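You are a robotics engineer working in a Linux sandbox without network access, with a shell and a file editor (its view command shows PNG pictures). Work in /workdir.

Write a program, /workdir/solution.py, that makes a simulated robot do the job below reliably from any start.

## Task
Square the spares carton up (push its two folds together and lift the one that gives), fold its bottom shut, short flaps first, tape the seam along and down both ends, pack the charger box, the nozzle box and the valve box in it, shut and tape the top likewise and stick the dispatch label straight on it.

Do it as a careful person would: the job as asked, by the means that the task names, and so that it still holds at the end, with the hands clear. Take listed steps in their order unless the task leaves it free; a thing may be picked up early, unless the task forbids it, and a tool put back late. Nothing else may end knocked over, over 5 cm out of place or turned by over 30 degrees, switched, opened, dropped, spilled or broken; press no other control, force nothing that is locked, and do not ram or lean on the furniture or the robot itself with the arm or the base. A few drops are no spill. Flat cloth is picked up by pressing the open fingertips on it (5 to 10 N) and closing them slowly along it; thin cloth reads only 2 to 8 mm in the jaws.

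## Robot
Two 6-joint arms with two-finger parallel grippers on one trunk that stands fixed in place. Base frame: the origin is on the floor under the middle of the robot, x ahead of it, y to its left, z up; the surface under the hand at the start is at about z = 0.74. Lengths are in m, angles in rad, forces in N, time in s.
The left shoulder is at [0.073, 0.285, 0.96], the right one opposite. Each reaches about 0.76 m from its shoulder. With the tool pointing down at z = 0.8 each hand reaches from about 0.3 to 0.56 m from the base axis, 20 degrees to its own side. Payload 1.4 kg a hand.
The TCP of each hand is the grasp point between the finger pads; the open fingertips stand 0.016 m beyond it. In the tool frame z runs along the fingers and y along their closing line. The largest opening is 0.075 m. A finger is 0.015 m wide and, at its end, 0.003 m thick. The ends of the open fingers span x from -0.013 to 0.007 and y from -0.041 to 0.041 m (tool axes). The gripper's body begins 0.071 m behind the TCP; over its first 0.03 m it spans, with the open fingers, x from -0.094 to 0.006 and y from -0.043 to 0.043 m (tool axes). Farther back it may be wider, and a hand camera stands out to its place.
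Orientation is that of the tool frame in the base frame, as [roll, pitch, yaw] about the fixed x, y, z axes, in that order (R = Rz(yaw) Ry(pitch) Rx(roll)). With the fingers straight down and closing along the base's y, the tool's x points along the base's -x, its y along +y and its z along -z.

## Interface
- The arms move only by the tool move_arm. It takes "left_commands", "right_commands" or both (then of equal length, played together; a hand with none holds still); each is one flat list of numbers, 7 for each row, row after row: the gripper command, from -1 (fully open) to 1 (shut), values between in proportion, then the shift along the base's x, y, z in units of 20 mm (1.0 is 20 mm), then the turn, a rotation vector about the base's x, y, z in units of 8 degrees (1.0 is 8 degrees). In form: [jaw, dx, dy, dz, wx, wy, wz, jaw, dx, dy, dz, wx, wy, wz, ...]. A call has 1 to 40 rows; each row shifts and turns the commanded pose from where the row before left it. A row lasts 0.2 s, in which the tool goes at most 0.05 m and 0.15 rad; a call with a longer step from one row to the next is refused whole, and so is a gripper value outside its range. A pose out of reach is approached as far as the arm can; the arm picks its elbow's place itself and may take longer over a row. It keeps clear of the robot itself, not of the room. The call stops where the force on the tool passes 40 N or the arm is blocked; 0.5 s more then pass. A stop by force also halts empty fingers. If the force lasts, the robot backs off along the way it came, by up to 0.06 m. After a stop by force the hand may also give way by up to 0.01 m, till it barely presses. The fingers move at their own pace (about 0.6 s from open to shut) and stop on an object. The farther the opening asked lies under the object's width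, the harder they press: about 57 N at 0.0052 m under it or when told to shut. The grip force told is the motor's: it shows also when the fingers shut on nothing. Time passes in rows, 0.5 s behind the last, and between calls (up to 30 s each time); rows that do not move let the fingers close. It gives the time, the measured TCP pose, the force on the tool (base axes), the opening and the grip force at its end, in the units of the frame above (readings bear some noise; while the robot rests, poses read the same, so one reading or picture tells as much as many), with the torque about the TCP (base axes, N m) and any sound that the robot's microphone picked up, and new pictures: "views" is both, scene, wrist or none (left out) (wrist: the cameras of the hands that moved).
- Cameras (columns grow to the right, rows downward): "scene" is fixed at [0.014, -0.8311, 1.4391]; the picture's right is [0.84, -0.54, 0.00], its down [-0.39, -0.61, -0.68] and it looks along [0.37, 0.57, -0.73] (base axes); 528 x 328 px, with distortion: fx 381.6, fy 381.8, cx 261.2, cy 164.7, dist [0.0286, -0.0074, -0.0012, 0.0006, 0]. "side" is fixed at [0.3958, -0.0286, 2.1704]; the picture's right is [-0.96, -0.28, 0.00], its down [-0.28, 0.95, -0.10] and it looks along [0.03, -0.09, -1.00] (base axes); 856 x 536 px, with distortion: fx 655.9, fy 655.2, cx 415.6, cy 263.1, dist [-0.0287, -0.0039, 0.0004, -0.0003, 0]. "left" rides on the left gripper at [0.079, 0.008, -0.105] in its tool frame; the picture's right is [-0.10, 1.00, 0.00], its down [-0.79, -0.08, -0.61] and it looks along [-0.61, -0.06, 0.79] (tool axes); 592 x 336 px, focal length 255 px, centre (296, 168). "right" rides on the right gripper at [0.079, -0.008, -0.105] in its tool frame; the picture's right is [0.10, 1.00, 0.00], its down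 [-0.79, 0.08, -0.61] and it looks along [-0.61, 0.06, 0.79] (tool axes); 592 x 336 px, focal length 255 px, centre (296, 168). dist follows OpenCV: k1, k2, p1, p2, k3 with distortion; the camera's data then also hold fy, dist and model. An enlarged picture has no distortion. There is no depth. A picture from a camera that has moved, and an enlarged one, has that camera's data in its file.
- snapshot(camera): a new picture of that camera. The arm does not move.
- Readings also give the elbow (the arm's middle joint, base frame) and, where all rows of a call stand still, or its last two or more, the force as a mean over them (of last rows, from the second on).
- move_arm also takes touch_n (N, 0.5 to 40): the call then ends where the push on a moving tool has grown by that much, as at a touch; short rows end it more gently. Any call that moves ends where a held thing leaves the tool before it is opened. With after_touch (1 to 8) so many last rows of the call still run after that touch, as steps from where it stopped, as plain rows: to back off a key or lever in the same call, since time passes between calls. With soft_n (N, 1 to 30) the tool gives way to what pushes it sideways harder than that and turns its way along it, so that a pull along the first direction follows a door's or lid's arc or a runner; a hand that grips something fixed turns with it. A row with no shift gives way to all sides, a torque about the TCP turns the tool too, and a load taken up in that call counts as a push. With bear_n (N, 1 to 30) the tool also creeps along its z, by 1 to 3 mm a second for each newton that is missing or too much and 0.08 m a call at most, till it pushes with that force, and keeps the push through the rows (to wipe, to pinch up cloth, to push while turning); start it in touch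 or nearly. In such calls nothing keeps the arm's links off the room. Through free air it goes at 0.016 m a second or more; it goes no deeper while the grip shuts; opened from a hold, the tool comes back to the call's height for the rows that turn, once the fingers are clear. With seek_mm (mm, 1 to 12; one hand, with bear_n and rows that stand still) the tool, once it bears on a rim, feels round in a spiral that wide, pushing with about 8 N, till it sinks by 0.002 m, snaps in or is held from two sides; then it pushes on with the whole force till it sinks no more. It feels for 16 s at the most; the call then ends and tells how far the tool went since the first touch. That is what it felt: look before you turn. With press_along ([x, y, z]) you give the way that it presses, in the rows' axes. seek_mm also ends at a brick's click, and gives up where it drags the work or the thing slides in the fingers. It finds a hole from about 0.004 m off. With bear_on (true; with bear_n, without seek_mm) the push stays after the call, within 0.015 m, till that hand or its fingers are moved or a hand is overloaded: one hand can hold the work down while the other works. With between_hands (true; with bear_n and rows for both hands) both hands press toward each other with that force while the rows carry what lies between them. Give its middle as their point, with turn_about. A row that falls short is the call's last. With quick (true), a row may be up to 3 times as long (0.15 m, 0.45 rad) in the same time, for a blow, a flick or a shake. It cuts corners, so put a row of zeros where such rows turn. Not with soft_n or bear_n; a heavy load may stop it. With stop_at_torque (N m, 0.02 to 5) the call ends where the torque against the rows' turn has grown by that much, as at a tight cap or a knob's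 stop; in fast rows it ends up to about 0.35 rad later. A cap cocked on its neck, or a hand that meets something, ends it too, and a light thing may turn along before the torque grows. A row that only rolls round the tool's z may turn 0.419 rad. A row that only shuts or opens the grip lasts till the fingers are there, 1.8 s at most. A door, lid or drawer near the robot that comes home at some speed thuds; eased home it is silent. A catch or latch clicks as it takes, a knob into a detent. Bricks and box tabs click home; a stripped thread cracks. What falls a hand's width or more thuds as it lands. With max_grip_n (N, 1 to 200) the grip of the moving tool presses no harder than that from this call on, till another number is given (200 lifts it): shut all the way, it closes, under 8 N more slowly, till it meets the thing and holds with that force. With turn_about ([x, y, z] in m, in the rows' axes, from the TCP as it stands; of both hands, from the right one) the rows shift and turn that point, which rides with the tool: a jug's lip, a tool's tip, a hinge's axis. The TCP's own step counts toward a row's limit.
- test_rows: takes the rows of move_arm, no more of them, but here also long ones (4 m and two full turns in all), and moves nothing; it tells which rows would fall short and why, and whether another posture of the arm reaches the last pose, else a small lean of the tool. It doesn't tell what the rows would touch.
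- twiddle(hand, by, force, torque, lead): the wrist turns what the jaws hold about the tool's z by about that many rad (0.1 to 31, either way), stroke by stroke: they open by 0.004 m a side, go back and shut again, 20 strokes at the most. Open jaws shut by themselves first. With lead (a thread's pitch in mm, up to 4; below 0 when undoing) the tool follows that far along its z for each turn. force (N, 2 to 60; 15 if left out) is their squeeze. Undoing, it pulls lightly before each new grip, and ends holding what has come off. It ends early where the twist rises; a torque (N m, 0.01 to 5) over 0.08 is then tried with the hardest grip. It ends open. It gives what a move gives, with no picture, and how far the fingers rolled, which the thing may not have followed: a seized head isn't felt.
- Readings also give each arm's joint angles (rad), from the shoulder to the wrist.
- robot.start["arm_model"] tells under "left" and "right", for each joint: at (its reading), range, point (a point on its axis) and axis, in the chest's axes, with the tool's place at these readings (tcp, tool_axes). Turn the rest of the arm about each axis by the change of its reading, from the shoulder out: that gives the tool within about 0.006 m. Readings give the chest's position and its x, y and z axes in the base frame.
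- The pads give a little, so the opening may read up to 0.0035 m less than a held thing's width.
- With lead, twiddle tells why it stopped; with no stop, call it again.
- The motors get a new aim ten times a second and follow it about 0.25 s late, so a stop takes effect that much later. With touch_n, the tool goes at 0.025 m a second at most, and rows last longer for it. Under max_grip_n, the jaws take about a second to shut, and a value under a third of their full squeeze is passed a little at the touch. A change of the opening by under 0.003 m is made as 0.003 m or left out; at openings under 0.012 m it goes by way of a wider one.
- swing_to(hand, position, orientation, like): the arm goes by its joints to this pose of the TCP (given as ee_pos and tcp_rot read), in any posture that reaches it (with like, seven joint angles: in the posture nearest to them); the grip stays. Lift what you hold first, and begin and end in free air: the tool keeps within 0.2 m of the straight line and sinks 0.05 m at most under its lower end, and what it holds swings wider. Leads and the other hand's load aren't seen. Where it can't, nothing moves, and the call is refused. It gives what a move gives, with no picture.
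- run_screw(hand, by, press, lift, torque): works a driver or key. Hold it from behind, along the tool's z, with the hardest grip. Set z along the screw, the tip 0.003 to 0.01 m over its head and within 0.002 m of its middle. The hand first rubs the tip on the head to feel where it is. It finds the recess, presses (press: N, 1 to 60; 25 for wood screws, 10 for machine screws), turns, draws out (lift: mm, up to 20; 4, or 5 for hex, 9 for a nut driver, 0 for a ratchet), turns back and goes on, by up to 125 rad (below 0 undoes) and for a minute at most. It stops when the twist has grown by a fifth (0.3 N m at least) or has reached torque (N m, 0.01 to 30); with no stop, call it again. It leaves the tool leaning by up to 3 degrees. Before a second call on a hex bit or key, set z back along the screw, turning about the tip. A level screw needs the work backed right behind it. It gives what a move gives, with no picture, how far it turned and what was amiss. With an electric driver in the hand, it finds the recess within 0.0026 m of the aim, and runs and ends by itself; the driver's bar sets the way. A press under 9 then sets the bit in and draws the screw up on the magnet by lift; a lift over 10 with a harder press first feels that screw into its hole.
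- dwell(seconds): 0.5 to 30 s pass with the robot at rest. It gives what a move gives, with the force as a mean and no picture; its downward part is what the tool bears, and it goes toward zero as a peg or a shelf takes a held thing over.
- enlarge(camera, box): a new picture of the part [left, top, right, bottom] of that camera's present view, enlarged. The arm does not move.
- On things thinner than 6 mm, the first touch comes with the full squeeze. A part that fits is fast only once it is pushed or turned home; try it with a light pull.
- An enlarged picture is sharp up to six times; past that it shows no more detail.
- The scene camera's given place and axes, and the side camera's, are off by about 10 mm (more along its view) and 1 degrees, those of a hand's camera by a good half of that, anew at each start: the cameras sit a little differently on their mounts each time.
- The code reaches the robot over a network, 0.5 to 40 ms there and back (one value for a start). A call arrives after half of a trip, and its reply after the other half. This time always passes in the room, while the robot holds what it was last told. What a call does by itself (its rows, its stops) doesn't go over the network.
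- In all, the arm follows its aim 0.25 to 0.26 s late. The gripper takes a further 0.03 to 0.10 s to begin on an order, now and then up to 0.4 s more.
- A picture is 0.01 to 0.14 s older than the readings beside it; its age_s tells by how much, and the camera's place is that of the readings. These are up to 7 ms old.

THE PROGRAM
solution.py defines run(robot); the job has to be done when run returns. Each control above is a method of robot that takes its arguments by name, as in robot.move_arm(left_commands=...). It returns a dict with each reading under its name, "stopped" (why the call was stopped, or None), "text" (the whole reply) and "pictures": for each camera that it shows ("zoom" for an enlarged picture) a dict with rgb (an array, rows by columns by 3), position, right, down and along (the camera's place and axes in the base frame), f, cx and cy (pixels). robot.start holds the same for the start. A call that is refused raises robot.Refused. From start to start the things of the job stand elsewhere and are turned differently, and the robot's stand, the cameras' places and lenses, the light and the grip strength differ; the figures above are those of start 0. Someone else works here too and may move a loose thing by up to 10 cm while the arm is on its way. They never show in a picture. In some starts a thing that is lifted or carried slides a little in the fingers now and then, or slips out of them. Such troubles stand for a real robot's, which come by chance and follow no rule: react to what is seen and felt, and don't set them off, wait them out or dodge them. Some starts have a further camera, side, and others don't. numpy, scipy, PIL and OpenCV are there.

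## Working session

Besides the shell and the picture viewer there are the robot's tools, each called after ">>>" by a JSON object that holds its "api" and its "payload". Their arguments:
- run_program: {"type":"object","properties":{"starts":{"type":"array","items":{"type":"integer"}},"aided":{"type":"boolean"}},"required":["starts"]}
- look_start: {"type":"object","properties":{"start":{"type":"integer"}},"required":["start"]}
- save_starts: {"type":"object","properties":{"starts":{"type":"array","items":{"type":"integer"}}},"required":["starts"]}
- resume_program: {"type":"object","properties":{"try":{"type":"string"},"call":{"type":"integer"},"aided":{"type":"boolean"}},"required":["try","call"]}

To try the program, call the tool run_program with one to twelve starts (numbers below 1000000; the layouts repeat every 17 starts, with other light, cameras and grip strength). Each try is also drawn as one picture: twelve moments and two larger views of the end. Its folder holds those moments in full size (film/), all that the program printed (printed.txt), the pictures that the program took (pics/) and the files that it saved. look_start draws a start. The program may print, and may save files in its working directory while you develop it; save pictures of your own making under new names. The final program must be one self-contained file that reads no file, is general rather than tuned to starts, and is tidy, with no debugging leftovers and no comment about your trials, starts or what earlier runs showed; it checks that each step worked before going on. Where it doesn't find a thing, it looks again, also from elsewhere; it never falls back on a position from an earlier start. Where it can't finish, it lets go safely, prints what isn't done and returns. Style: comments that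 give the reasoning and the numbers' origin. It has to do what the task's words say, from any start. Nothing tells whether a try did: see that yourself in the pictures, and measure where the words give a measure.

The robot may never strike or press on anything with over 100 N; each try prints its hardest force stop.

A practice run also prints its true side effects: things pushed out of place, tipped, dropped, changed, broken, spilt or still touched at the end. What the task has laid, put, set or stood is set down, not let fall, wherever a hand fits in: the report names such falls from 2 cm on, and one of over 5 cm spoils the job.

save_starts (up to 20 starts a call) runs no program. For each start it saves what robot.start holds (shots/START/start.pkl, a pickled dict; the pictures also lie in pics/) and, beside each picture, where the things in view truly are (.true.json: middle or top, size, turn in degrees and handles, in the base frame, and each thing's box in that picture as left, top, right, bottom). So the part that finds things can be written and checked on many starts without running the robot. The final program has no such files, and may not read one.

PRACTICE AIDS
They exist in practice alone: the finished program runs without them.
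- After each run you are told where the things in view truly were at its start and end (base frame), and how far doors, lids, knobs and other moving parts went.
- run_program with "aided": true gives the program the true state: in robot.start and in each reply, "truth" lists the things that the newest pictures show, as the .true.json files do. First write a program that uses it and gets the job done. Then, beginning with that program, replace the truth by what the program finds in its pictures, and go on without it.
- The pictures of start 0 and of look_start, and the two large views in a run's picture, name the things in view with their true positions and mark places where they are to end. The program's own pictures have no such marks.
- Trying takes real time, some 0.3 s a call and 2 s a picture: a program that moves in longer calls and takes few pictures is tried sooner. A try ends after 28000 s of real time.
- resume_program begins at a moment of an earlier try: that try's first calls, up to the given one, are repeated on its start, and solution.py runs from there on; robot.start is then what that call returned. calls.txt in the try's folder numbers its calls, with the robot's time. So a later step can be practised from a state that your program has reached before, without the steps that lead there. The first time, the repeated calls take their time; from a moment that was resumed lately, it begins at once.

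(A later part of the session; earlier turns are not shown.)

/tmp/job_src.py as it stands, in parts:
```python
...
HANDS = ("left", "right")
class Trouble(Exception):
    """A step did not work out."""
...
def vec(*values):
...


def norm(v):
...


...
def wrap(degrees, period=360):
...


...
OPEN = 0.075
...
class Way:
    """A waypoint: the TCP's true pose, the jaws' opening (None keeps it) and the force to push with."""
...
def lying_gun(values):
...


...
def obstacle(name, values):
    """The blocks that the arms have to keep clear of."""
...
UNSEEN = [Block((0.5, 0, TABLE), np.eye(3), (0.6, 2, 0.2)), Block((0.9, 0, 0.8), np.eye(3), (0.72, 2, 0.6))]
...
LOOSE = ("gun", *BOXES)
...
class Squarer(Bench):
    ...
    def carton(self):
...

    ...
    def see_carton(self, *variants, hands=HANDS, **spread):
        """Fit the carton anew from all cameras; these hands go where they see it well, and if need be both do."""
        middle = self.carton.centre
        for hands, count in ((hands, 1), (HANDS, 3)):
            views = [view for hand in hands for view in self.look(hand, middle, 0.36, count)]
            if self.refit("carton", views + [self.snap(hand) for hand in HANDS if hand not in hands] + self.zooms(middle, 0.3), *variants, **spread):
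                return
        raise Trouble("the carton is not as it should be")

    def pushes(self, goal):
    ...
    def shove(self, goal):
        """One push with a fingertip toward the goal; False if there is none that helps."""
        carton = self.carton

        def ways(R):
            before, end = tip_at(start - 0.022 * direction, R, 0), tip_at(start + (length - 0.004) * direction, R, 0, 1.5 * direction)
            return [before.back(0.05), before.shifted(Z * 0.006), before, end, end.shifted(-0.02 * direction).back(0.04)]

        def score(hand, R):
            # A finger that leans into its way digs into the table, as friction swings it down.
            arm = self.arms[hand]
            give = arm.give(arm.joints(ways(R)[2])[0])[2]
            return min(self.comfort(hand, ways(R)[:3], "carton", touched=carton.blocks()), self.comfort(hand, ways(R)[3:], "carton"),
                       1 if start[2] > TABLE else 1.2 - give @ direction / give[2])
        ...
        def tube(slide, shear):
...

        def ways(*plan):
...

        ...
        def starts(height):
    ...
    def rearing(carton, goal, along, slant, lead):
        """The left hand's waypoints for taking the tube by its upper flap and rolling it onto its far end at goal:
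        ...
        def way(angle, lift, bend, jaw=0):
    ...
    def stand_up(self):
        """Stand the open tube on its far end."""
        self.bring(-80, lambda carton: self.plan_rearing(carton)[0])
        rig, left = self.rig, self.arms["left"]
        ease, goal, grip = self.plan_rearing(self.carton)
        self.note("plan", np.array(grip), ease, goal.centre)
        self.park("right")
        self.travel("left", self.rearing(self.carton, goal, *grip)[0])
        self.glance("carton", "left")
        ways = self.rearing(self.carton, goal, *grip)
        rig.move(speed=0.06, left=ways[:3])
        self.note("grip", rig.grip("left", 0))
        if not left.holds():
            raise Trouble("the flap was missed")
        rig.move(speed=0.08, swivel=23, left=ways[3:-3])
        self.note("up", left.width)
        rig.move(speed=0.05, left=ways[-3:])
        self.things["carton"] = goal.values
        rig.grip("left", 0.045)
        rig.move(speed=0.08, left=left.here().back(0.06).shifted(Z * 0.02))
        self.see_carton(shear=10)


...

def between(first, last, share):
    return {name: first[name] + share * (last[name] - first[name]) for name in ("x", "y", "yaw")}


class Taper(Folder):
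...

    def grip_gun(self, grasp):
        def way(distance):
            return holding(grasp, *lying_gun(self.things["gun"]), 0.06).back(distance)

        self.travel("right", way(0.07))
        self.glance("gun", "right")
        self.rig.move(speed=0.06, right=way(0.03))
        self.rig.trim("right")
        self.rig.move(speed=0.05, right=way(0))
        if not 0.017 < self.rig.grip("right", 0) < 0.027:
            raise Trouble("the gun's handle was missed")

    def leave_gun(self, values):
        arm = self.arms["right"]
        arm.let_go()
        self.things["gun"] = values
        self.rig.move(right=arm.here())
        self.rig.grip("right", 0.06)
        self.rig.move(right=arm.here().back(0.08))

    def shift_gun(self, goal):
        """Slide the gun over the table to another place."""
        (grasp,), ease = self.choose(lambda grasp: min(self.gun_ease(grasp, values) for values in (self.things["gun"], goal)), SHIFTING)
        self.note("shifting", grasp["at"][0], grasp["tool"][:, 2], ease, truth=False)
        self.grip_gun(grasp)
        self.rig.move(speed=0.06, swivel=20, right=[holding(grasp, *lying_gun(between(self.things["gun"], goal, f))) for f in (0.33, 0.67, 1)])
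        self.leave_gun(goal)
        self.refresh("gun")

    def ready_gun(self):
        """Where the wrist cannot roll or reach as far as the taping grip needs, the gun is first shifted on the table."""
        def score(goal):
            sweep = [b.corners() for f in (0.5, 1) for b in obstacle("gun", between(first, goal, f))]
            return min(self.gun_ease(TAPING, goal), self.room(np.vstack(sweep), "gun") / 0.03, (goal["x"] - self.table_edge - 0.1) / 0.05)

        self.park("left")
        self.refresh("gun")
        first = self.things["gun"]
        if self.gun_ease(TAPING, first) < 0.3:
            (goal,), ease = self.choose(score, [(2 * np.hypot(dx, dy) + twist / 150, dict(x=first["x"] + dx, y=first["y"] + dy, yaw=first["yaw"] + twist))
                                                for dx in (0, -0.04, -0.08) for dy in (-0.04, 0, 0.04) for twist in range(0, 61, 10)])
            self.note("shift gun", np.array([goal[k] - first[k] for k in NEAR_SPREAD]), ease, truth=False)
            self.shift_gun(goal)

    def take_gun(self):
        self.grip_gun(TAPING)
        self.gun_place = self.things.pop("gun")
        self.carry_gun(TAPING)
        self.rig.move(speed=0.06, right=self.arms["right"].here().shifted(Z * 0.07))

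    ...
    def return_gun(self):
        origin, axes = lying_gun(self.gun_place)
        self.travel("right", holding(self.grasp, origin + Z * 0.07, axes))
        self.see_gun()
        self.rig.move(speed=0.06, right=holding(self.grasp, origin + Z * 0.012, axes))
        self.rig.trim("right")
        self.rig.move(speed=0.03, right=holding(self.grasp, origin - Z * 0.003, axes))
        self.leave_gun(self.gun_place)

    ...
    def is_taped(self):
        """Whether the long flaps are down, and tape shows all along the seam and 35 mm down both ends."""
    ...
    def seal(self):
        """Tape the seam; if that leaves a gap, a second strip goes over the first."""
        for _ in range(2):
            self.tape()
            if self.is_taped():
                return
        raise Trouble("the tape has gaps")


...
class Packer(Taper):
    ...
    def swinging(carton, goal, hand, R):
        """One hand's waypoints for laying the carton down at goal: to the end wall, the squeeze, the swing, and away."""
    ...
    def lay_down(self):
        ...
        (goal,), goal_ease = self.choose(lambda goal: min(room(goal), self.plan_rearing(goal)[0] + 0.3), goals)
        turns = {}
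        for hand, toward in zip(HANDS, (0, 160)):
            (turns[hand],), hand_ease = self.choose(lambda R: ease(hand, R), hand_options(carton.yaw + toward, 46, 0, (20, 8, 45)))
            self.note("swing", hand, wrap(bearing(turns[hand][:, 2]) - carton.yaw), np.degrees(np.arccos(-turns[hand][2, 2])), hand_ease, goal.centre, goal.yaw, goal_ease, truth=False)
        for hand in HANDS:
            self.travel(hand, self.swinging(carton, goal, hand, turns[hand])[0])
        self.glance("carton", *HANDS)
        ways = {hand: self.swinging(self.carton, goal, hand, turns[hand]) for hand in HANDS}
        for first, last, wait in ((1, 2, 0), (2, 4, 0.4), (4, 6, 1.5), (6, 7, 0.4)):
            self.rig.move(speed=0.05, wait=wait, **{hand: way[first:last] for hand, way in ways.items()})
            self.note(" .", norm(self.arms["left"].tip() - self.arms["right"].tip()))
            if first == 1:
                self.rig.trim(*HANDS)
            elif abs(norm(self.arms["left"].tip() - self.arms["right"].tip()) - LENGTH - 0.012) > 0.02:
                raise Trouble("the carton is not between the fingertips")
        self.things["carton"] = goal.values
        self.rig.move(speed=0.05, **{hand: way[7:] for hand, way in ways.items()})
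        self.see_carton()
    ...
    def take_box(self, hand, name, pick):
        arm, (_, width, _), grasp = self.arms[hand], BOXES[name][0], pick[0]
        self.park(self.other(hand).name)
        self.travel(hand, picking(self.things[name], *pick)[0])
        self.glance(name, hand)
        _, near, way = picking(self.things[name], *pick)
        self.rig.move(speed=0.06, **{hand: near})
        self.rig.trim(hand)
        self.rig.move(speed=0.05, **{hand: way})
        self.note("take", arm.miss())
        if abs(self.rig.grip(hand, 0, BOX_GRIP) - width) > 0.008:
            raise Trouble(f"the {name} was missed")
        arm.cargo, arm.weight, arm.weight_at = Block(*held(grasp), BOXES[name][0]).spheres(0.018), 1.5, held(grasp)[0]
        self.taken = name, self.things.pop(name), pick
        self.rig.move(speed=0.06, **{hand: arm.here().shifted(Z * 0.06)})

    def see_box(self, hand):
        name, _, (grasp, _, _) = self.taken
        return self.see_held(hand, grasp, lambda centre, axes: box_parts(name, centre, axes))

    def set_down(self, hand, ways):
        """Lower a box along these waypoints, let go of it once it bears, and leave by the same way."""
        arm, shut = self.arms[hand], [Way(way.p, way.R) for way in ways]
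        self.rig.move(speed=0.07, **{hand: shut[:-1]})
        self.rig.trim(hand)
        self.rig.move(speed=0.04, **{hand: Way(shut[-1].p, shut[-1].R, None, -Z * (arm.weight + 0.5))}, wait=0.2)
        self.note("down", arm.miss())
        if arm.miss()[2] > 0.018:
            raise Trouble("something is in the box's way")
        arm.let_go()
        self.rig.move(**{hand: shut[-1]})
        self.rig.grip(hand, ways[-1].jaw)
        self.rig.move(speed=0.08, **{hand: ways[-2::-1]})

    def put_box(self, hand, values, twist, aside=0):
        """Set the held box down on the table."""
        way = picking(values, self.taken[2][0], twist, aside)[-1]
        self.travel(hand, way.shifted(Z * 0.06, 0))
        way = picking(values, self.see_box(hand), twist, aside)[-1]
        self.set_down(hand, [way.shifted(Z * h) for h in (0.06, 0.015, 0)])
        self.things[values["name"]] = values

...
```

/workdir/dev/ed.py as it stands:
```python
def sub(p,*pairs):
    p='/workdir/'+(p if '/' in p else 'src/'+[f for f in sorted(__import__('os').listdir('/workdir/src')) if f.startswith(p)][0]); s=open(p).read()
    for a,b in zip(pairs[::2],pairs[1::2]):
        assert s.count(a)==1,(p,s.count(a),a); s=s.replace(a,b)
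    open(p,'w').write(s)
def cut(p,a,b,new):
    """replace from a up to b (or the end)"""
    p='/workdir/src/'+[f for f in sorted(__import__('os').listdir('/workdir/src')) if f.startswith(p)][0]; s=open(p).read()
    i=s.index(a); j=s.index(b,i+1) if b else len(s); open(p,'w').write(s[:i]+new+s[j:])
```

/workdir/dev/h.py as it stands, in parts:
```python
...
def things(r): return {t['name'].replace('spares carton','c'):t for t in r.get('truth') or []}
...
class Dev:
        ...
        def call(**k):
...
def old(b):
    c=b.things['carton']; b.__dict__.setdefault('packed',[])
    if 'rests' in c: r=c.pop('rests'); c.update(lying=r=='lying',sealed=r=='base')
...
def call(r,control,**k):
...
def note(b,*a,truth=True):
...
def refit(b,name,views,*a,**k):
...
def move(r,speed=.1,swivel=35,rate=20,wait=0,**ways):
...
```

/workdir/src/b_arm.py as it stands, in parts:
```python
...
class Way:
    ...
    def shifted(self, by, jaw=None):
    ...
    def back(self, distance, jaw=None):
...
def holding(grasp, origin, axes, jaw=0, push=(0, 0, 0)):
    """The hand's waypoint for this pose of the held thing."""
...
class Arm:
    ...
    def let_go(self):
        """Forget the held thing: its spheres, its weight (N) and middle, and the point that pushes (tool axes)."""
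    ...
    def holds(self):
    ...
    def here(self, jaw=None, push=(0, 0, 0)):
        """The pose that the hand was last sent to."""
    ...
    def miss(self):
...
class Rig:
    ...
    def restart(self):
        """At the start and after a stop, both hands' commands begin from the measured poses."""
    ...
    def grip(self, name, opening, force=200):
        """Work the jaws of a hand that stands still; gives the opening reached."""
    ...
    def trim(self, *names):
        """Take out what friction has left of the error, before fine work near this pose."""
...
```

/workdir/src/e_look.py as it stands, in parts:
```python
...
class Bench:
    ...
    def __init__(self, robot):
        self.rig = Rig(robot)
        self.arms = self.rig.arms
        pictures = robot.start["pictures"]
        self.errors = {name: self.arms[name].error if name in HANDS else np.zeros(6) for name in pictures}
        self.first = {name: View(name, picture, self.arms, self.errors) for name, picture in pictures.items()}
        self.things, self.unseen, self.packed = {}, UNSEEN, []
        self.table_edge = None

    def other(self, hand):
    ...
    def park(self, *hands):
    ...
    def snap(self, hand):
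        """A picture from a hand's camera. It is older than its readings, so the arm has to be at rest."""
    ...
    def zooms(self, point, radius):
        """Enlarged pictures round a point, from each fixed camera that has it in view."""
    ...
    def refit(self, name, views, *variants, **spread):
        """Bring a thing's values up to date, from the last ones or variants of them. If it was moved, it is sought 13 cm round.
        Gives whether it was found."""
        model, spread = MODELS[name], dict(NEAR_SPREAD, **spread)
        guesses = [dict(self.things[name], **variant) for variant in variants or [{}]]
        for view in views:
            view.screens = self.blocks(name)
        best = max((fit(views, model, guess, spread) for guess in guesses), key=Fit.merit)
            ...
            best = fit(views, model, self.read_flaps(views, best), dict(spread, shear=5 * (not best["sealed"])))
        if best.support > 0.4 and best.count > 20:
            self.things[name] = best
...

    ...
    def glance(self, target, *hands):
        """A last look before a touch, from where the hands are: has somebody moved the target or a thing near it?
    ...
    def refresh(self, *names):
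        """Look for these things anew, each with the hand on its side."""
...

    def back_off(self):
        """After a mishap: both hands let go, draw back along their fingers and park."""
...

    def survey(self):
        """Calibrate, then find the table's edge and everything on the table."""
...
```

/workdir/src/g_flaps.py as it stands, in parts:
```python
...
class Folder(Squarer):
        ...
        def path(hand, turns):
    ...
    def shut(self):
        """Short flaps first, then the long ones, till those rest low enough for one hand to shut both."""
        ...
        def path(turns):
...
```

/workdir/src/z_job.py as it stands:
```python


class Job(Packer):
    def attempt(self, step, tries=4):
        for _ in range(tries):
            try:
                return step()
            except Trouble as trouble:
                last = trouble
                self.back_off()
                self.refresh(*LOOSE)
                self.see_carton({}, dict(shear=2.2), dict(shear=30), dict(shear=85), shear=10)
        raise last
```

```bash
cd /workdir && cat src/c_vision.py; cat dev/showfit.py; ls runs/072_start13/*.pkl
```

```text
# ---------------------------------------------------------------------------------------------
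# Seeing: models made of convex parts are laid over the pictures, and fitted by their outlines
# ---------------------------------------------------------------------------------------------

FIXED_SPREAD = np.repeat([0.012, 0.018], 3)     # a fixed camera is off by about 10 mm and 1 degree
# Hue (degrees), saturation and brightness of each paint. Glare pales a colour but keeps its hue.
PAINTS = {"card": ((23, 52), (0.17, 2), 0.10), "table": ((95, 182), (0.10, 2), 0.05),
          "blue": ((209, 245), (0.24, 2), 0.20), "orange": ((6, 27), (0.30, 2), 0.20),
          "red": ((-25, 12), (0.28, 2), 0.15), "roll": ((22, 46), (0.36, 2), 0.12),
          "white": ((-999, 999), (-1, 0.19), 0.50)}


def ramp(value, at, width):
    return np.clip((value - at) / width + 0.5, 0, 1)


def sample(image, uv, outside=0.0):
    return map_coordinates(image, [uv[..., 1], uv[..., 0]], order=1, cval=outside)


class View:
    """One picture (without distortion), and the posture that the robot had in it."""

    def __init__(self, camera, picture, arms, errors):
        self.camera, self.arms, self.errors = camera, arms, errors
        self.rgb = np.asarray(picture["rgb"], np.uint8)
        self.size = np.array(self.rgb.shape[1::-1])
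        self.f, self.middle = picture["f"], vec(picture["cx"], picture["cy"])
        self.postures = {name: (arm.q, arm.width) for name, arm in arms.items()}
        self.place = np.array(picture["position"], float)
        self.axes = Rotation.from_matrix(np.column_stack([picture[k] for k in ("right", "down", "along")])).as_matrix()
        if camera in arms:      # a hand's camera is kept in tool axes
            p, R = arms[camera].chain(arms[camera].q)[:2]
            self.place, self.axes = (self.place - p) @ R, R.T @ self.axes
        self.maps, self.screens = {}, []        # screens: the other things, which may hide what is sought

    def pose(self, error=None):
        e = self.errors[self.camera] if error is None else error
        place, axes = self.place + e[-6:-3], matrix(e[-3:]) @ self.axes
        if self.camera in self.arms:
            p, R, _ = self.arms[self.camera].true(self.postures[self.camera][0], e)
            return p + R @ place, R @ axes
        return place, axes

    def project(self, points, pose=None):
        place, axes = pose or self.pose()
        local = (points - place) @ axes
        return self.middle + self.f * local[..., :2] / np.maximum(local[..., 2:], 1e-3)

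    def paint(self, name):
        """How much each pixel looks like this paint, 0 to 1; "thing" is all that is not table."""
        if name == "thing":
            return 1 - self.paint("table")
        if name not in self.maps:
            hue, saturation, value = cv2.split(cv2.cvtColor(cv2.GaussianBlur(self.rgb / np.float32(255), (0, 0), 0.7), cv2.COLOR_RGB2HSV))
            hue = (hue + 60) % 360 - 60
            (h0, h1), (s0, s1), v0 = PAINTS[name]
            self.maps[name] = (ramp(hue, h0, 6) * ramp(hue, h1, -6) * ramp(saturation, s0, 0.08)
                               * ramp(saturation, s1, -0.08) * ramp(value, v0, 0.08))
        return self.maps[name]

    def sees(self, points, border=4):
        """Which points lie in the picture with nothing in front of them."""
        place, axes = pose = self.pose()
        if "robot" not in self.maps:
            u, v = np.meshgrid(*[np.arange(2, n + 4, 4) for n in self.size])
            rays = unit(np.dstack([(np.dstack([u, v]) - self.middle) / self.f, np.ones(u.shape)]) @ axes.T)
            spheres = np.vstack([self.arms[name].spheres(q, width, False) for name, (q, width) in self.postures.items()]
                                + [beads((-0.04, 0, 0.75), (-0.04, 0, 1.5), 0.05, 0.05, 14)])
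            depth = np.full(u.shape, 9.0)
            for centre, radius in zip(spheres[:, :3] - place, spheres[:, 3] + 0.002):
                if norm(centre) > radius + 0.03:    # nearer than that is the camera's own stalk
                    depth[rays @ centre > np.sqrt(centre @ centre - radius ** 2)] = norm(centre) - radius
            if self.camera in self.arms:            # the rail of the fingers crosses the bottom of a hand's picture
                depth[(v > 252) & (np.abs(u - self.middle[0]) < 200)] = 0
            self.maps["robot"] = depth
        uv = self.project(points, pose)
        cell = (np.clip(uv, 0, self.size - 1) // 4).astype(int)
        seen = ((uv > border) & (uv < self.size - 1 - border)).all(-1) & (self.maps["robot"][cell[..., 1], cell[..., 0]] > norm(points - place))
        return seen & ~np.any([block.hides(place, points) for block in self.screens], axis=0)

    def contrast(self, a, b):
        """How clearly an edge shows along the lines from a to b (rows of points), summed over those that are in view.
        Each counts from -0.4 (no edge) to 0.6."""
        if "slope" not in self.maps:
            shade = np.log(cv2.GaussianBlur(np.float32(self.rgb[..., 0]), (0, 0), 1.0) + 15)
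            self.maps["slope"] = [cv2.Sobel(shade, -1, *order) / 8 for order in ((1, 0), (0, 1))]
        points = a[..., None, :] + np.linspace(0.06, 0.94, 16)[:, None] * (b - a)[..., None, :]
        uv = self.project(points)
        across = unit(uv[..., -1:, :] - uv[..., :1, :] + 1e-9)[..., ::-1] * vec(1, -1)
        slope = np.abs(sum(sample(m, uv) * across[..., k] for k, m in enumerate(self.maps["slope"])))
        return ((slope / (slope + 0.03) - 0.4) * self.sees(points)).sum(-1)

    def outline(self, parts):
        """Points along the visible outlines of parts [(corners, paint)], about 7 pixels apart.
        Each is a mix of two corners (a row of weights), with its outward direction and its paint."""
        place, _ = pose = self.pose()
        corners = np.vstack([c for c, _ in parts])
        cones, weights, normals, paints, first = [], [], [], [], 0
        for points, paint in parts:
            # The faces of the hull of a part and the camera that meet at the camera graze the part's outline.
            hull = ConvexHull(np.vstack([points, place]), qhull_options="QJ")
            grazing = (hull.simplices == len(points)).any(1)
            cones.append((hull.equations[grazing, :3], paint))
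            for (i, j, _), normal in zip(np.sort(hull.simplices[grazing]), cones[-1][0]):
                count = min(int(self.f * norm(unit(points[i] - place) - unit(points[j] - place)) / 7 + 0.5), 30)
                mix = np.zeros((count, len(corners)))
                mix[:, first + i] = (np.arange(count) + 0.5) / max(count, 1)
                mix[:, first + j] = 1 - mix[:, first + i]
                weights += [mix]
                normals += [normal] * count
                paints += [paint] * count
            first += len(points)
        weights, normals, paints = np.vstack(weights), np.reshape(normals, (-1, 3)), np.array(paints, str)
        points = weights @ corners
        keep = self.sees(points)
        for pixels in (1.5, 4):     # no other part of the same paint may lie just outside
            rays = unit(points - place) + normals * pixels / self.f
            for planes, paint in cones:
                keep &= ~((rays @ planes.T < 0).all(1) & (paints == paint))
        return weights[keep], normals[keep], paints[keep]

    def edges(self, uv, outward, paints, reach):
        """Seek the end of the paint within reach pixels of each point; gives how far out it lies, and whether it was found."""
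        span = int(reach.max(initial=0)) + 4
        steps = np.arange(-span, span + 1)
        line = uv[:, None] + steps[:, None] * outward[:, None]
        amount = np.zeros(line.shape[:2])
        for paint in set(paints):
            amount[paints == paint] = sample(self.paint(paint), line[paints == paint], np.nan)
        inside = (amount[:, :-6] + amount[:, 1:-5] + amount[:, 2:-4]) / 3
        outside = (amount[:, 4:-2] + amount[:, 5:-1] + amount[:, 6:]) / 3
        drop, far = np.nan_to_num(inside - outside), np.abs(steps[3:-3]) / reach[:, None]
        best = np.argmax(np.where(far <= 1, drop - 0.3 * far, -9), 1)
        found, offset = drop[np.arange(len(uv)), best] > 0.5, steps[3:-3][best].astype(float)
        # Finer than a pixel: the colour's share of the inside colour, summed across the edge.
        for _ in range(2):
            line = uv[:, None] + (offset[:, None] + np.arange(-2.5, 2.6, 0.5))[..., None] * outward[:, None]
            colour = np.stack([sample(self.rgb[..., k].astype(np.float32), line) for k in range(3)], -1)
            colour = colour - 0.8 * colour.mean(-1, keepdims=True)      # shadows hug edges, so brightness counts little
            colour = colour - colour[:, -2:].mean(1, keepdims=True)
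            step = colour[:, :2].mean(1, keepdims=True)
            share = np.clip((colour * step).sum(-1) / ((step ** 2).sum(-1) + 1), 0, 1)
            offset += np.clip(share[:, 2:-2].sum(1) * 0.5 - 1.75, -1, 1)
        return offset, found


class Fit(dict):
    """Fitted values by name. Of the outline's points, seen are in view and count lie on an edge; support is their share."""
    support, count, seen = 0.0, 0, 0

    def merit(self):
        return self.support * min(self.count, 150)


def fit(views, model, guess, spread, reaches=(0.02, 0.012, 0.006, 0.004, 0.003)):
    """Fit the values named in spread so that the outlines of model(values) lie on edges in all views.
    A camera's name among them stands for that camera's errors. Each round seeks edges within its reach (m)."""
    sizes = [np.size(s) for s in spread.values()]
    names, scale = np.repeat(list(spread), sizes), np.hstack(list(spread.values()))

    def unpack(x):
        changes = np.split(x * scale, np.cumsum(sizes)[:-1])
        return Fit(guess, **{k: guess[k] + d.reshape(np.shape(guess[k])) for k, d in zip(spread, changes)})

    def corners(values):
        return np.vstack([c for c, _ in model(values)])

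    cameras = {view.camera for view in views}
    x = np.zeros(len(scale))
    for reach in reaches:
        values = unpack(x)
        parts, now = model(values), corners(values)
        nudged = [unpack(x + 0.01 * e) for e in np.eye(len(x))]
        moved = [None if name in cameras else corners(v) for name, v in zip(names, nudged)]
        rows, misses, ranges, seen = [np.zeros((0, len(x)))], [[]], [[]], 0
        for view in views:
            if view.camera in spread:
                view.errors[view.camera][:] = values[view.camera]
            pose = view.pose()
            weights, normals, paints = view.outline(parts)
            uv, outward = view.project(weights @ now, pose), unit((normals @ pose[1])[:, :2])
            pixels = np.clip(reach * view.f / norm(weights @ now - pose[0]), 2.5, 50)
            offset, found = view.edges(uv, outward, paints, pixels)
            weights, outward, uv, seen = weights[found], outward[found], uv[found], seen + len(found)
            row = np.zeros((len(uv), len(x)))
            for i, name in enumerate(names):
                if name == view.camera:
                    row[:, i] = ((view.project(weights @ now, view.pose(nudged[i][name])) - uv) * outward).sum(1) / 0.01
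                elif name not in cameras:
                    row[:, i] = ((view.project(weights @ moved[i], pose) - uv) * outward).sum(1) / 0.01
            rows.append(row), misses.append(offset[found]), ranges.append(pixels[found])
        J, miss, slack = np.vstack(rows), np.hstack(misses), np.hstack(ranges) / 4
        step = np.zeros(len(x))
        for widen in (4, 2, 1, 1):
            # Points far off count less. Neighbours share their errors, so one counts as 3 pixels unsure.
            weight = 1 / (9 + slack ** 2) / (1 + ((miss - J @ step) / (slack * widen)) ** 2)
            step = np.linalg.solve(J.T @ (J * weight[:, None]) + np.eye(len(x)), J.T @ (miss * weight) - x)
        x = x + step
    result = unpack(x)
    result.count = int((np.abs(miss - J @ step) < np.maximum(2 * slack, 1.5)).sum())
    result.support, result.seen = result.count / max(seen, 1), seen
    for camera in cameras & set(spread):
        views[0].errors[camera][:] = result[camera]
    return result


def search(views, model, guess, span, twist, step=0.012):
    """The x, y and yaw within span and twist of guess at which the model's paint best fills its outline and ends there."""
    parts, middle = model(guess), vec(guess["x"], guess["y"], 0)
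    shifts = np.stack(np.meshgrid(*[np.arange(-span, span + 1e-6, step)] * 2, [0]), -1).reshape(-1, 1, 3)
    turns = np.arange(-twist, twist + 1, 5)
    scores = np.zeros((len(turns), len(shifts)))
    for view in views:
        weights, normals, paints = (a[::2] for a in view.outline(parts))
        points, pose = weights @ np.vstack([c for c, _ in parts]) - middle, view.pose()
        for i, angle in enumerate(turns):
            for out in vec(-2, -0.8, 0.8, 2) * step:
                uv = view.project(middle + shifts + (points + out * normals) @ turn(Z, angle).T, pose)
                for paint in set(paints):
                    scores[i] -= np.sign(out) * sample(view.paint(paint), uv[:, paints == paint], 0.3).sum(1) / max(len(points), 20)
    i, j = np.unravel_index(scores.argmax(), scores.shape)
    return dict(guess, x=guess["x"] + shifts[j, 0, 0], y=guess["y"] + shifts[j, 0, 1], yaw=guess["yaw"] + turns[i])


CELL = 0.004
PLAN = np.stack(np.meshgrid(np.arange(0.05, 0.95, CELL), np.arange(-0.95, 0.6, CELL), indexing="ij"), -1)


def plan_view(views, paint, height):
    """A map of the table from above: how much of the paint the views show on a level plane, and how many see each cell."""
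    points = np.dstack([PLAN, np.full(PLAN.shape[:2], height)])
    total, count = np.zeros((2,) + PLAN.shape[:2])
    for view in views:
        # Grazing views smear tall things far across the plane.
        seen = view.sees(points) & (unit(points - view.pose()[0])[..., 2] < -0.4)
        total[seen] += sample(view.paint(paint), view.project(points[seen]))
        count += seen
    return total / np.maximum(count, 1), count


def rectangles(views, paint, height, size, rim=0.012, allowed=True, wanted=3):
    """The best places [(score, x, y, yaw)] for a level rectangle of this paint, with none of it on a rim round it."""
    amount, count = plan_view(views, paint, height)
    evidence = np.float32((2 * amount - 1) * (count > 0))
    reach = int((norm(size) / 2 + 1.5 * rim) / CELL)
    offsets = np.stack(np.meshgrid(*[np.arange(-reach, reach + 1) * CELL] * 2, indexing="ij"), -1)
    yaws, scores = np.arange(-180, 0, 6), []
    for yaw in yaws:
        beyond = (np.abs(offsets @ turn(Z, yaw)[:2, :2]) - np.divide(size, 2)).max(-1)
        inner, outer = beyond < 0, (beyond >= 0) & (beyond < rim)
        scores.append(cv2.filter2D(evidence, -1, np.float32(0.6 * inner / inner.sum() - 0.4 * outer / outer.sum()), borderType=cv2.BORDER_CONSTANT))
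    best, which = np.where(allowed, np.max(scores, 0), -1), np.argmax(scores, 0)
    found = []
    for _ in range(wanted):
        cell = np.unravel_index(best.argmax(), best.shape)
        found.append((best[cell], *PLAN[cell], yaws[which[cell]]))
        best[norm(PLAN - PLAN[cell]) < min(size)] = -1
    return found

import sys; sys.path.insert(0,'/workdir/dev')
from off import *
name,old,f,views,T=pickle.load(open('/workdir/runs/'+sys.argv[1]+'.pkl','rb'))
print(vstr(old)); print(vstr(f))
if name=='carton':
    g=fit(views,carton_model,old,NEAR_SPREAD); print('plain',vstr(g),g.seen)
    b=Bench.read_flaps(None,views,g); print('flaps',vstr(b))
sheet([draw(v,MODELS[name](f)) for v in views],2,560)
runs/072_start13/fit_639c.pkl
runs/072_start13/fit_639g.pkl
runs/072_start13/fit_674c.pkl
runs/072_start13/joints.pkl
runs/072_start13/state_674.pkl
```

```bash
cd /workdir && cat dev/off.py; python dev/showfit.py 072_start13/fit_674c
```

```text
"""offline helpers on the saved views of run 039"""
from h import *
STARTS=(0,1,3,5,7,8,9,10,12,13,14,16)
def load(s):
    T,d=pickle.load(open(f'/workdir/runs/039_start{s}/data.pkl','rb'))
    arms={n:Arm(n) for n in HANDS}; err={n:a.error for n,a in arms.items()}; err.update(scene=np.zeros(6),side=np.zeros(6)); V=[]
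    for x in d:
        T.update(x['T'])
        if x['tag']=='plain': continue
        for n in HANDS: arms[n].q=x['q'][n]
        v=View(x['cam'],x['pic'],arms,err); v.tag=x['tag']; V.append(v)
    t=T['c left wall']; ax=-unit(vec(*t['axis'][:2],0)); u=np.cross(ax,Z); c=np.array(t['centre'])+u*.12
    return T,V,arms,err,(c[0],c[1],bearing(u))
def draw(v,parts,scale=1):
    im=cv2.resize(v.rgb[:,:,::-1],None,fx=scale,fy=scale,interpolation=cv2.INTER_CUBIC)
    if parts:
        w,o,p=v.outline(parts); uv=v.project(w@np.vstack([c for c,_ in parts])); o=unit((o@v.pose()[1])[:,:2]); off,f=v.edges(uv,o,p,np.full(len(uv),3.))
        for a,b,c in zip(uv,off,f): cv2.circle(im,tuple(np.round(((a+.5)*scale-.5)*4).astype(int)),4,(255,0,255) if not c else (0,255,255) if abs(b)<1.5 else (0,0,255),-1,cv2.LINE_AA,2)
    return im
def sheet(ims,cols=3,w=528,name='/workdir/pics/a.png'):
    ims=[cv2.resize(i,(w,int(w*.6)),interpolation=cv2.INTER_AREA) for i in ims]
    while len(ims)%cols: ims.append(ims[0]*0)
    cv2.imwrite(name,np.vstack([np.hstack(ims[i:i+cols]) for i in range(0,len(ims),cols)]))
left end 95 right end 92 near 0 far -4 x 0.403 y -0.214 yaw -65 shear 90 sealed 1 (0.00 0)
left end 95 right end 92 near 0 far -4 x 0.403 y -0.214 yaw -65 shear 90 sealed 1 (0.00 0)
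plain left end 95 right end 92 near 0 far -4 x 0.401 y -0.215 yaw -64 shear 90 sealed 1 (0.50 162) 324
flaps left end 96 right end 92 near 0 far 0 x 0.401 y -0.215 yaw -64 shear 90 sealed 1 (0.00 0)
```

View /workdir/pics/a.png

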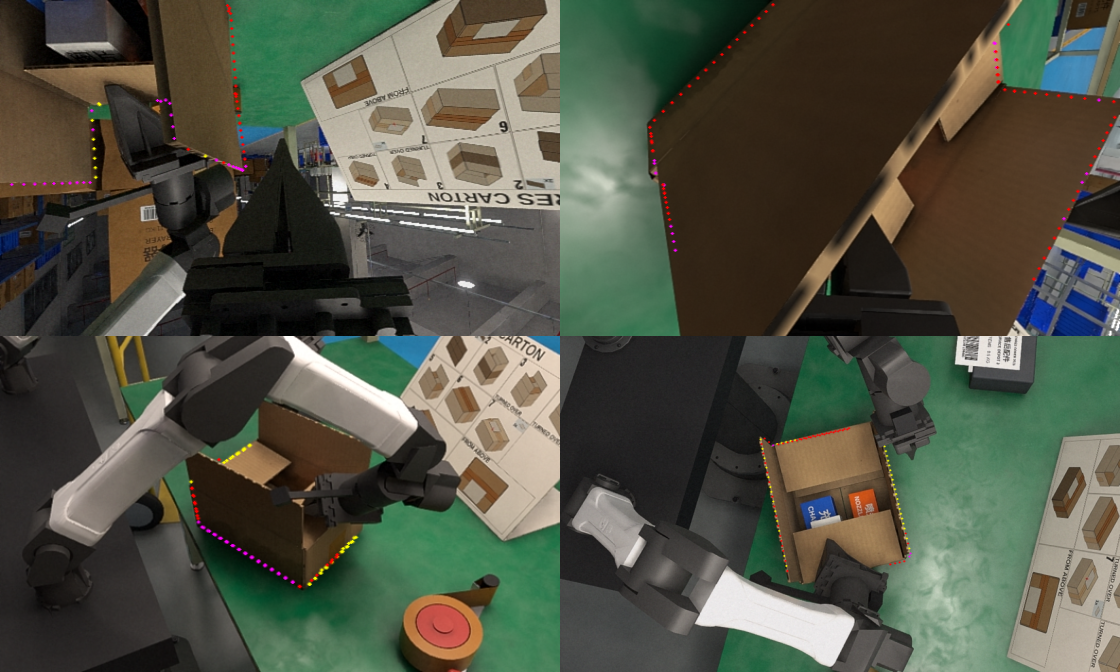

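```bash
cd /workdir && python - <<'E'
import sys; sys.path.insert(0,'dev')
from ed import *
sub('c','np.maximum(2 * slack, 1.5)).sum())','np.maximum(3.5 * slack - 0.7, 1.5)).sum())')
sub('e','if best.support > 0.4 and best.count > 20:','if best.support > (0.3 if best.count > 100 else 0.4) and best.count > 20:')
E
python dev/showfit.py 072_start13/fit_674c; dev/R 071_start13/state_632 'steps(b,d,"latch","shut","seal")'
```

```text
left end 95 right end 92 near 0 far -4 x 0.403 y -0.214 yaw -65 shear 90 sealed 1 (0.00 0)
left end 95 right end 92 near 0 far -4 x 0.403 y -0.214 yaw -65 shear 90 sealed 1 (0.00 0)
plain left end 95 right end 92 near 0 far -4 x 0.401 y -0.215 yaw -64 shear 90 sealed 1 (0.57 185) 324
flaps left end 96 right end 92 near 0 far 0 x 0.401 y -0.215 yaw -64 shear 90 sealed 1 (0.00 0)
```

>>> {"api": "resume_program", "payload": {"try": "071_start13", "call": 632, "aided": true}}

```text
start 13: the program ran to its end; ended at 885 s after 140 calls; force stops 0; side effects: spares carton back top is still touched; spares carton front top is still touched; picture: runs/073_start13/film.png
truly, at the start (base frame, m): spares carton middle [0.416, -0.183, 0.742], turned -78.0 degrees; charger box middle [0.542, 0.272, 0.76], turned 33.0 degrees; spares carton inside top [0.373, -0.193, 0.828], turned -78.0 degrees; nozzle box middle [0.34, 0.076, 0.756], turned -5.0 degrees; valve box middle [0.349, 0.194, 0.758], turned 171.0 degrees; dispatch label middle [0.598, 0.122, 0.815], turned -84.0 degrees; spares carton left bottom flap middle [0.321, -0.168, 0.749], turned to 0.0 degrees (shut 90.0, open 0.0); spares carton front bottom flap middle [0.325, -0.203, 0.742], turned to 0.0 degrees (shut 90.0, open 0.0); spares carton left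 wall middle [0.409, -0.149, 0.749], turned to 2.0 degrees (shut 90.0, open 0.0); spares carton left top flap middle [0.497, -0.13, 0.749], turned to 0.0 degrees (shut 90.0, open 0.0); spares carton back bottom flap middle [0.36, -0.369, 0.752], turned to 0.0 degrees (shut 90.0, open 0.0); spares carton front top flap middle [0.508, -0.164, 0.742], turned to 0.0 degrees (shut 90.0, open 0.0); spares carton back wall middle [0.452, -0.349, 0.752], turned to 178.0 degrees (shut 90.0, open 0.0); spares carton right bottom flap middle [0.371, -0.403, 0.745], turned to -0.0 degrees (shut 90.0, open 0.0); spares carton right wall middle [0.459, -0.384, 0.745], turned to 2.0 degrees (shut 90.0, open 0.0); spares carton back top flap middle [0.543, -0.33, 0.752], turned to 0.0 degrees (shut 90.0, open 0.0)
truly, at the end (base frame, m): spares carton middle [0.477, -0.175, 0.792], turned -64.0 degrees; valve box middle [0.4, -0.279, 0.805], turned 27.0 degrees; dispatch label middle [0.598, 0.122, 0.815], turned -84.0 degrees; spares carton left top flap middle [0.365, -0.143, 0.833], turned to 98.6 degrees (shut 90.0, open 0.0); spares carton front top flap middle [0.438, -0.194, 0.845], turned to 87.4 degrees (shut 90.0, open 0.0); spares carton left wall middle [0.345, -0.105, 0.792], turned to 89.1 degrees (shut 90.0, open 0.0); spares carton back top flap middle [0.361, -0.234, 0.844], turned to 88.4 degrees (shut 90.0, open 0.0); red tape gun middle [0.485, -0.572, 0.769], turned 46.0 degrees; spares carton back wall middle [0.322, -0.253, 0.792], turned to 90.9 degrees (shut 90.0, open 0.0); spares carton right top flap middle [0.433, -0.285, 0.839], turned to 89.7 degrees (shut 90.0, open 0.0); spares carton right wall middle [0.453, -0.323, 0.792], turned to 89.1 degrees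 (shut 90.0, open 0.0); label feeder middle [0.624, 0.125, 0.777], turned -84.0 degrees
truly, parts that move: spares carton left bottom flap turns from 90 (shut) to 0 (open) degrees: 0 at the start, 0 to 89.7 on the way, 89.7 at the end; spares carton front bottom flap turns from 90 (shut) to 0 (open) degrees: 0 at the start, 0 to 90 on the way, 90 at the end; spares carton left wall turns from 90 (shut) to 0 (open) degrees: 2 at the start, 2 to 89.2 on the way, 89.1 at the end; spares carton left top flap turns from 90 (shut) to 0 (open) degrees: 0 at the start, 0 to 98.7 on the way, 98.6 at the end; spares carton back bottom flap turns from 90 (shut) to 0 (open) degrees: 0 at the start, 0 to 90 on the way, 90 at the end; spares carton front top flap turns from 90 (shut) to 0 (open) degrees: 0 at the start, -4.7 to 90.3 on the way, 87.4 at the end; spares carton back wall turns from 90 (shut) to 0 (open) degrees: 178 at the start, 90.8 to 178 on the way, 90.9 at the end; spares carton right bottom flap turns from 90 (shut) to 0 (open) degrees: -0 at the start, -0 to 89.7 on the way, 89.7 at the end
```

```bash
cd /workdir && dev/U . 200 | tail -n +14
```

```text
 t 99,90,-4.7,0 0.483,-0.175 yaw -64 | l [-2 -2 5] [0 0 -1] r [-2 -6 -9] [1 0 0]
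669 plan left 8/50 0.674 | | r [-2 -4 -11] [0 0 0]
674 glance carton 96 89 near 0 far -2 x 0.401 y -0.215 yaw -65 shear 90 sealed 1 (0.49 166) | t 99,92,-4.7,0 0.483,-0.175 yaw -64
 t 99,92,-1.1,0 0.483,-0.174 yaw -64 | l [1 0 -13] [-4 2 3] r [-2 -3 -12] [0 -1 1]
 t 99,92,4.6,0 0.483,-0.175 yaw -64 | l [0 -1 -13] [-4 0 2] r [-2 -3 -12] [0 -1 1]
 t 99,92,13,0 0.483,-0.174 yaw -64 | l [-2 -3 -15] [-5 1 2] r [-2 -3 -12] [0 -1 1]
 t 99,92,16,0 0.478,-0.172 yaw -63 | l [3 3 -12] [-5 0 1] r [-3 -2 -12] [0 -1 1]
 t 99,92,24,0 0.478,-0.172 yaw -63 | l [6 5 -9] [-5 -1 -1] r [-3 -2 -12] [0 -1 1]
 t 99,92,31,0 0.478,-0.172 yaw -63 | l [11 8 -5] [-6 -2 -4] r [-3 -2 -12] [0 -1 1]
 t 99,92,58,0 0.478,-0.172 yaw -63 | l [2 4 -12] [-4 0 -4] r [-3 -2 -12] [0 -1 1]
696 right off | t 99,87,57,0 0.477,-0.175 yaw -64 | l [3 3 -13] [-5 1 -4]
 t 99,88,65,0 0.477,-0.175 yaw -64 | l [6 -1 6] [-1 -1 -4]
 t 99,90,90,0 0.477,-0.175 yaw -64 | l [5 -2 -2] [-2 2 -6]
706 see_carton carton 96 84 near -1 far 47 x 0.396 y -0.214 yaw -64 shear 90 sealed 1 (0.53 233) | t 99,86,44,0 0.477,-0.175 yaw -64
706 DONE latch
706 plan left 8/50 0.681 | |
706 plan right 125/42 125/49 1.0 | |
712 glance carton 96 84 near -2 far 47 x 0.396 y -0.213 yaw -64 shear 90 sealed 1 (0.42 183) | t 99,86,44,0 0.477,-0.175 yaw -64
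 t 99,86,45,0 0.477,-0.175 yaw -64 | l [-4 -4 3] [1 -1 -1] r [3 1 -6] [-3 -2 5]
 t 99,86,47,5.4 0.477,-0.175 yaw -64 | l [-4 -5 5] [0 -1 -2] r [0 0 -9] [-2 -1 6]
 t 99,87,55,10 0.477,-0.175 yaw -64 | l [-5 -5 0] [-1 0 -2] r [-6 -2 -12] [0 0 5]
 t 99,88,62,18 0.477,-0.174 yaw -64 tilt 89 | l [-1 -4 -2] [-1 1 -1] r [-10 -2 -16] [2 0 5]
 t 99,88,64,32 0.477,-0.175 yaw -64 | l [1 -3 1] [-1 1 -1] r [-11 -2 -17] [2 0 3]
 t 99,88,67,46 0.477,-0.175 yaw -64 | l [4 -3 4] [-1 0 -2] r [-10 -1 -18] [1 0 2]
 t 99,88,70,61 0.477,-0.175 yaw -64 | l [5 -3 6] [-1 0 -3] r [-10 -2 -17] [0 -1 1]
 t 99,89,78,73 0.477,-0.175 yaw -64 | l [6 -2 5] [-1 0 -3] r [-11 -1 -15] [-1 -1 1]
 t 99,90,90,89 0.477,-0.175 yaw -64 | l [0 -2 -1] [0 1 -6] r [-11 -2 -18] [-3 -2 1]
739 see_carton carton 96 84 near 52 far 53 x 0.394 y -0.217 yaw -64 shear 90 sealed 1 (0.62 284) | t 99,88,53,51 0.477,-0.175 yaw -64
739 DONE shut
745 refresh gun x 0.485 y -0.567 yaw 46 (0.69 133) | gun -3,3,-0(0.69 133)
745 plan hold 0/29 0/25 0.747 | |
749 glance carton 96 84 near 50 far 53 x 0.393 y -0.216 yaw -64 shear 90 sealed 1 (0.70 231) | t 99,88,53,51 0.477,-0.175 yaw -64
 t 99,88,53,56 0.477,-0.175 yaw -64 | l [-1 5 -3] [0 0 -1]
 t 99,89,60,63 0.477,-0.175 yaw -64 | l [-1 6 -2] [0 0 -4]
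 t 99,89,71,74 0.477,-0.175 yaw -64 | l [1 5 -4] [-1 0 -5]
 t 99,90,82,84 0.477,-0.175 yaw -64 | l [2 6 -6] [-1 0 -6]
 t 99,90,90,90 0.477,-0.175 yaw -64 | l [2 7 -4] [-1 0 -9]
763 glance carton 96 84 near 89 far 89 x 0.392 y -0.216 yaw -63 shear 90 sealed 1 (0.57 175) | t 99,90,90,90 0.477,-0.175 yaw -64
767 glance gun x 0.487 y -0.567 yaw 47 (0.87 98) | gun -1,3,1(0.87 98)
772 trouble: a move was stopped: stopped in row 7 (right hand): the held thing left the tool; the commanded pose is now the ['tape:1930', 'take_gun:1864', 'move:409', 'play:378']
772 cpu 14
772 FAILED
```

```bash
cd /workdir && python - <<'E'
import sys; sys.path.insert(0,'dev')
from ed import *
cut('e','    def back_off(self):','    def survey','')
sub('e','''        self.things, self.unseen, self.packed = {}, UNSEEN, []
        self.table_edge = None
''','''        self.things, self.unseen, self.table_edge = {}, UNSEEN, None
        self.packed, self.taped = [], 0     # the boxes in the carton, and how many seams are taped
        self.taken = None                   # what a hand has taken up: its name, the hand, where it lay, and the pick
        self.maybe = []                     # other values that the carton may have, should the present step go wrong
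        self.gun_home = self.gun_left = None
''')
sub('f','''            if self.refit("carton", views + [self.snap(hand) for hand in HANDS if hand not in hands] + self.zooms(middle, 0.3), *variants, **spread):
                return
''','''            if self.refit("carton", views + [self.snap(hand) for hand in HANDS if hand not in hands] + self.zooms(middle, 0.3), *variants, **spread):
                self.maybe = []
                return
''',
'''        carton = self.carton
        rig.move(speed=0.06, **starts(0.005))
''','''        carton = self.carton
        self.maybe = [dict(values, shear=shear) for values in (carton.values, tube.values) for shear in (2.2, 30, 60, 85)]
        rig.move(speed=0.06, **starts(0.005))
''',
'''        ways = self.rearing(self.carton, goal, *grip)
        rig.move(speed=0.06, left=ways[:3])
''','''        ways = self.rearing(self.carton, goal, *grip)
        self.maybe = [self.carton.values, goal.values, dict(self.carton.values, x=goal.values["x"], y=goal.values["y"], yaw=goal.yaw)]
        rig.move(speed=0.06, left=ways[:3])
''')
sub('i','''        ways = {hand: self.swinging(self.carton, goal, hand, turns[hand]) for hand in HANDS}
''','''        ways = {hand: self.swinging(self.carton, goal, hand, turns[hand]) for hand in HANDS}
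        self.maybe = [self.carton.values, goal.values]
''',
'''        self.taken = name, self.things.pop(name), pick
''','''        self.taken = name, hand, self.things.pop(name), pick
''',
'''        name, _, (grasp, _, _) = self.taken
''','''        name, _, _, (grasp, _, _) = self.taken
''',
'''        self.rig.move(speed=0.07, **{hand: shut[:-1]})
        self.rig.trim(hand)
        self.rig.move(speed=0.04, **{hand: Way(shut[-1].p, shut[-1].R, None, -Z * (arm.weight + 0.5))}, wait=0.2)
        self.note("down", arm.miss())
        if arm.miss()[2] > 0.018:
            raise Trouble("something is in the box's way")
        arm.let_go()
        self.rig.move(**{hand: shut[-1]})
        self.rig.grip(hand, ways[-1].jaw)
        self.rig.move(speed=0.08, **{hand: ways[-2::-1]})
''','''        try:
            self.rig.move(speed=0.07, **{hand: shut[:-1]})
            self.rig.trim(hand)
            self.rig.move(speed=0.04, **{hand: Way(shut[-1].p, shut[-1].R, None, -Z * (arm.weight + 0.5))}, wait=0.2)
            self.note("down", arm.miss())
            if arm.miss()[2] > 0.018:
                raise Trouble("something is in the box's way")
            arm.let_go()
            self.rig.move(**{hand: shut[-1]})
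            self.rig.grip(hand, ways[-1].jaw)
        finally:
            self.rig.move(speed=0.08, **{hand: [way for way in shut[-2:0:-1] if way.p[2] > arm.here().p[2]] + shut[:1]})
        self.taken = None
''',
'''self.taken[2][0], twist''','''self.taken[3][0], twist''')
sub('h','''def between(first, last, share):
    return {name: first[name] + share * (last[name] - first[name]) for name in ("x", "y", "yaw")}
''','''def place(x, y, yaw):
    return dict(x=x, y=y, yaw=yaw)


def apart(first, last):
    return vec(last["x"] - first["x"], last["y"] - first["y"], wrap(last["yaw"] - first["yaw"]))


def moved(values, by):
    return place(values["x"] + by[0], values["y"] + by[1], values["yaw"] + by[2])
''',
'''        self.glance("gun", "right")
        self.rig.move(speed=0.06, right=way(0.03))
''','''        self.glance("gun", "right")
        self.keep_home()
        self.gun_left = None
        self.rig.move(speed=0.06, right=way(0.03))
''',
'''    def grip_gun(self, grasp):''','''    def keep_home(self):
        """The gun belongs where it lay before the robot touched it; if someone else has moved it since, that place moves along."""
        now = self.things["gun"]
        self.gun_home, self.gun_left = moved(self.gun_home or now, apart(self.gun_left or now, now)), now

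    def grip_gun(self, grasp):''',
'''        self.things["gun"] = values
        self.rig.move(right=arm.here())
        self.rig.grip("right", 0.06)
        self.rig.move(right=arm.here().back(0.08))
''','''        self.things["gun"], self.taken = values, None
        self.rig.move(right=arm.here())
        self.rig.grip("right", 0.06)
        self.rig.move(right=arm.here().back(0.07))
        self.refresh("gun")
        self.keep_home()
''',
'''        self.rig.move(speed=0.06, swivel=20, right=[holding(grasp, *lying_gun(between(self.things["gun"], goal, f))) for f in (0.33, 0.67, 1)])
        self.leave_gun(goal)
        self.refresh("gun")
''','''        first = self.things["gun"]
        self.rig.move(speed=0.06, swivel=20, right=[holding(grasp, *lying_gun(moved(first, share * apart(first, goal)))) for share in (0.33, 0.67, 1)])
        self.leave_gun(goal)
''',
'obstacle("gun", between(first, goal, f))','obstacle("gun", moved(first, f * apart(first, goal)))',
'dict(x=first["x"] + dx, y=first["y"] + dy, yaw=first["yaw"] + twist))','moved(first, (dx, dy, twist)))',
'''        self.gun_place = self.things.pop("gun")
''','''        self.taken = "gun", "right", self.things.pop("gun"), None
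''',
'''        origin, axes = lying_gun(self.gun_place)
''','''        origin, axes = lying_gun(self.taken[2])
''','self.leave_gun(self.gun_place)','self.leave_gun(self.taken[2])',
'''    def take_gun(self):''','''    def tidy_gun(self):
        """Slide the gun back to where it belongs."""
        for _ in range(3):
            self.refresh("gun")
            self.keep_home()
            off = apart(self.things["gun"], self.gun_home)
            if norm(off[:2]) < 0.02 and abs(off[2]) < 10:
                return
            self.shift_gun(self.gun_home)
        raise Trouble("the tape gun is not back in its place")

    def take_gun(self):''',
'''            if self.is_taped():
                return
''','''            if self.is_taped():
                self.taped += 1
                return
''')
sub('h','''def place(x, y, yaw):
    return dict(x=x, y=y, yaw=yaw)


''','','''    return place(values["x"] + by[0], values["y"] + by[1], values["yaw"] + by[2])''','''    return dict(x=values["x"] + by[0], y=values["y"] + by[1], yaw=values["yaw"] + by[2])''')
open('src/z_job.py','w').write('''

# ---------------------------------------------------------------------------------------------
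# The job
# ---------------------------------------------------------------------------------------------

class Job(Packer):
    """Takes the steps in their order, and picks up again after a mishap."""

    def get_clear(self):
        """Both hands draw back, the right one first as the left may be steadying the carton. What is still carried is put back;
        what has slipped out is sought under the hand."""
        self.rig.call("dwell", seconds=1.5)     # fingers that have lost their hold shut meanwhile
        self.rig.restart()
        name, hand, values, pick = self.taken or [None] * 4
        if name and not (self.arms[hand].weight and self.arms[hand].holds()):
            arm = self.arms[hand]
            x, y, _ = arm.here().p + arm.here().R @ arm.weight_at
            self.things[name], self.taken = dict(values, x=x, y=y), None
            arm.let_go()
        for arm in list(self.arms.values())[::-1]:
            with suppress(Trouble):
                if arm.holds() and not arm.weight:
                    self.rig.grip(arm.name, min(arm.width + 0.035, OPEN))
                self.rig.move(speed=0.06, **{arm.name: arm.here().back(0.03).shifted(Z * 0.025)})
        for arm in list(self.arms.values()) * 2:
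            with suppress(Trouble):
                if not arm.weight:
                    self.park(arm.name)
        if self.taken:
            self.return_gun() if name == "gun" else self.put_box(hand, values, *pick[1:])
            self.park(hand)

    def take_stock(self):
        """See how things stand after a mishap."""
        self.refresh(*[name for name in LOOSE if name in self.things])
        self.keep_home()
        self.see_carton({}, *self.maybe, shear=10 * (not self.carton.sealed))

    def attempt(self, step, tries=4):
        for _ in range(tries):
            try:
                return step()
            except Trouble as trouble:
                last = trouble
                self.get_clear()
                self.take_stock()
        raise last
''')
sub('dev/h.py',"b.__dict__.setdefault('packed',[])","[b.__dict__.setdefault(k,v) for k,v in dict(packed=[],taped=0,maybe=[],gun_home=None,gun_left=None,taken=None).items()]; b.taken=b.taken if b.taken and len(b.taken)==4 else None")
E
dev/R 073_start13/state_739 'steps(b,d,lambda:b.attempt(b.seal))
F=b.centre("feeder")
V=b.look("left",F,0.2,4,(10,25,45,70))
V+=b.look("right",leaflet_front(b.things["leaflet"]).centre,0.3,1,(10,25))
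b.refit("feeder",V)
b.park("left","right"); dump(b); d.log("end")'
```

```text
(no output)
```

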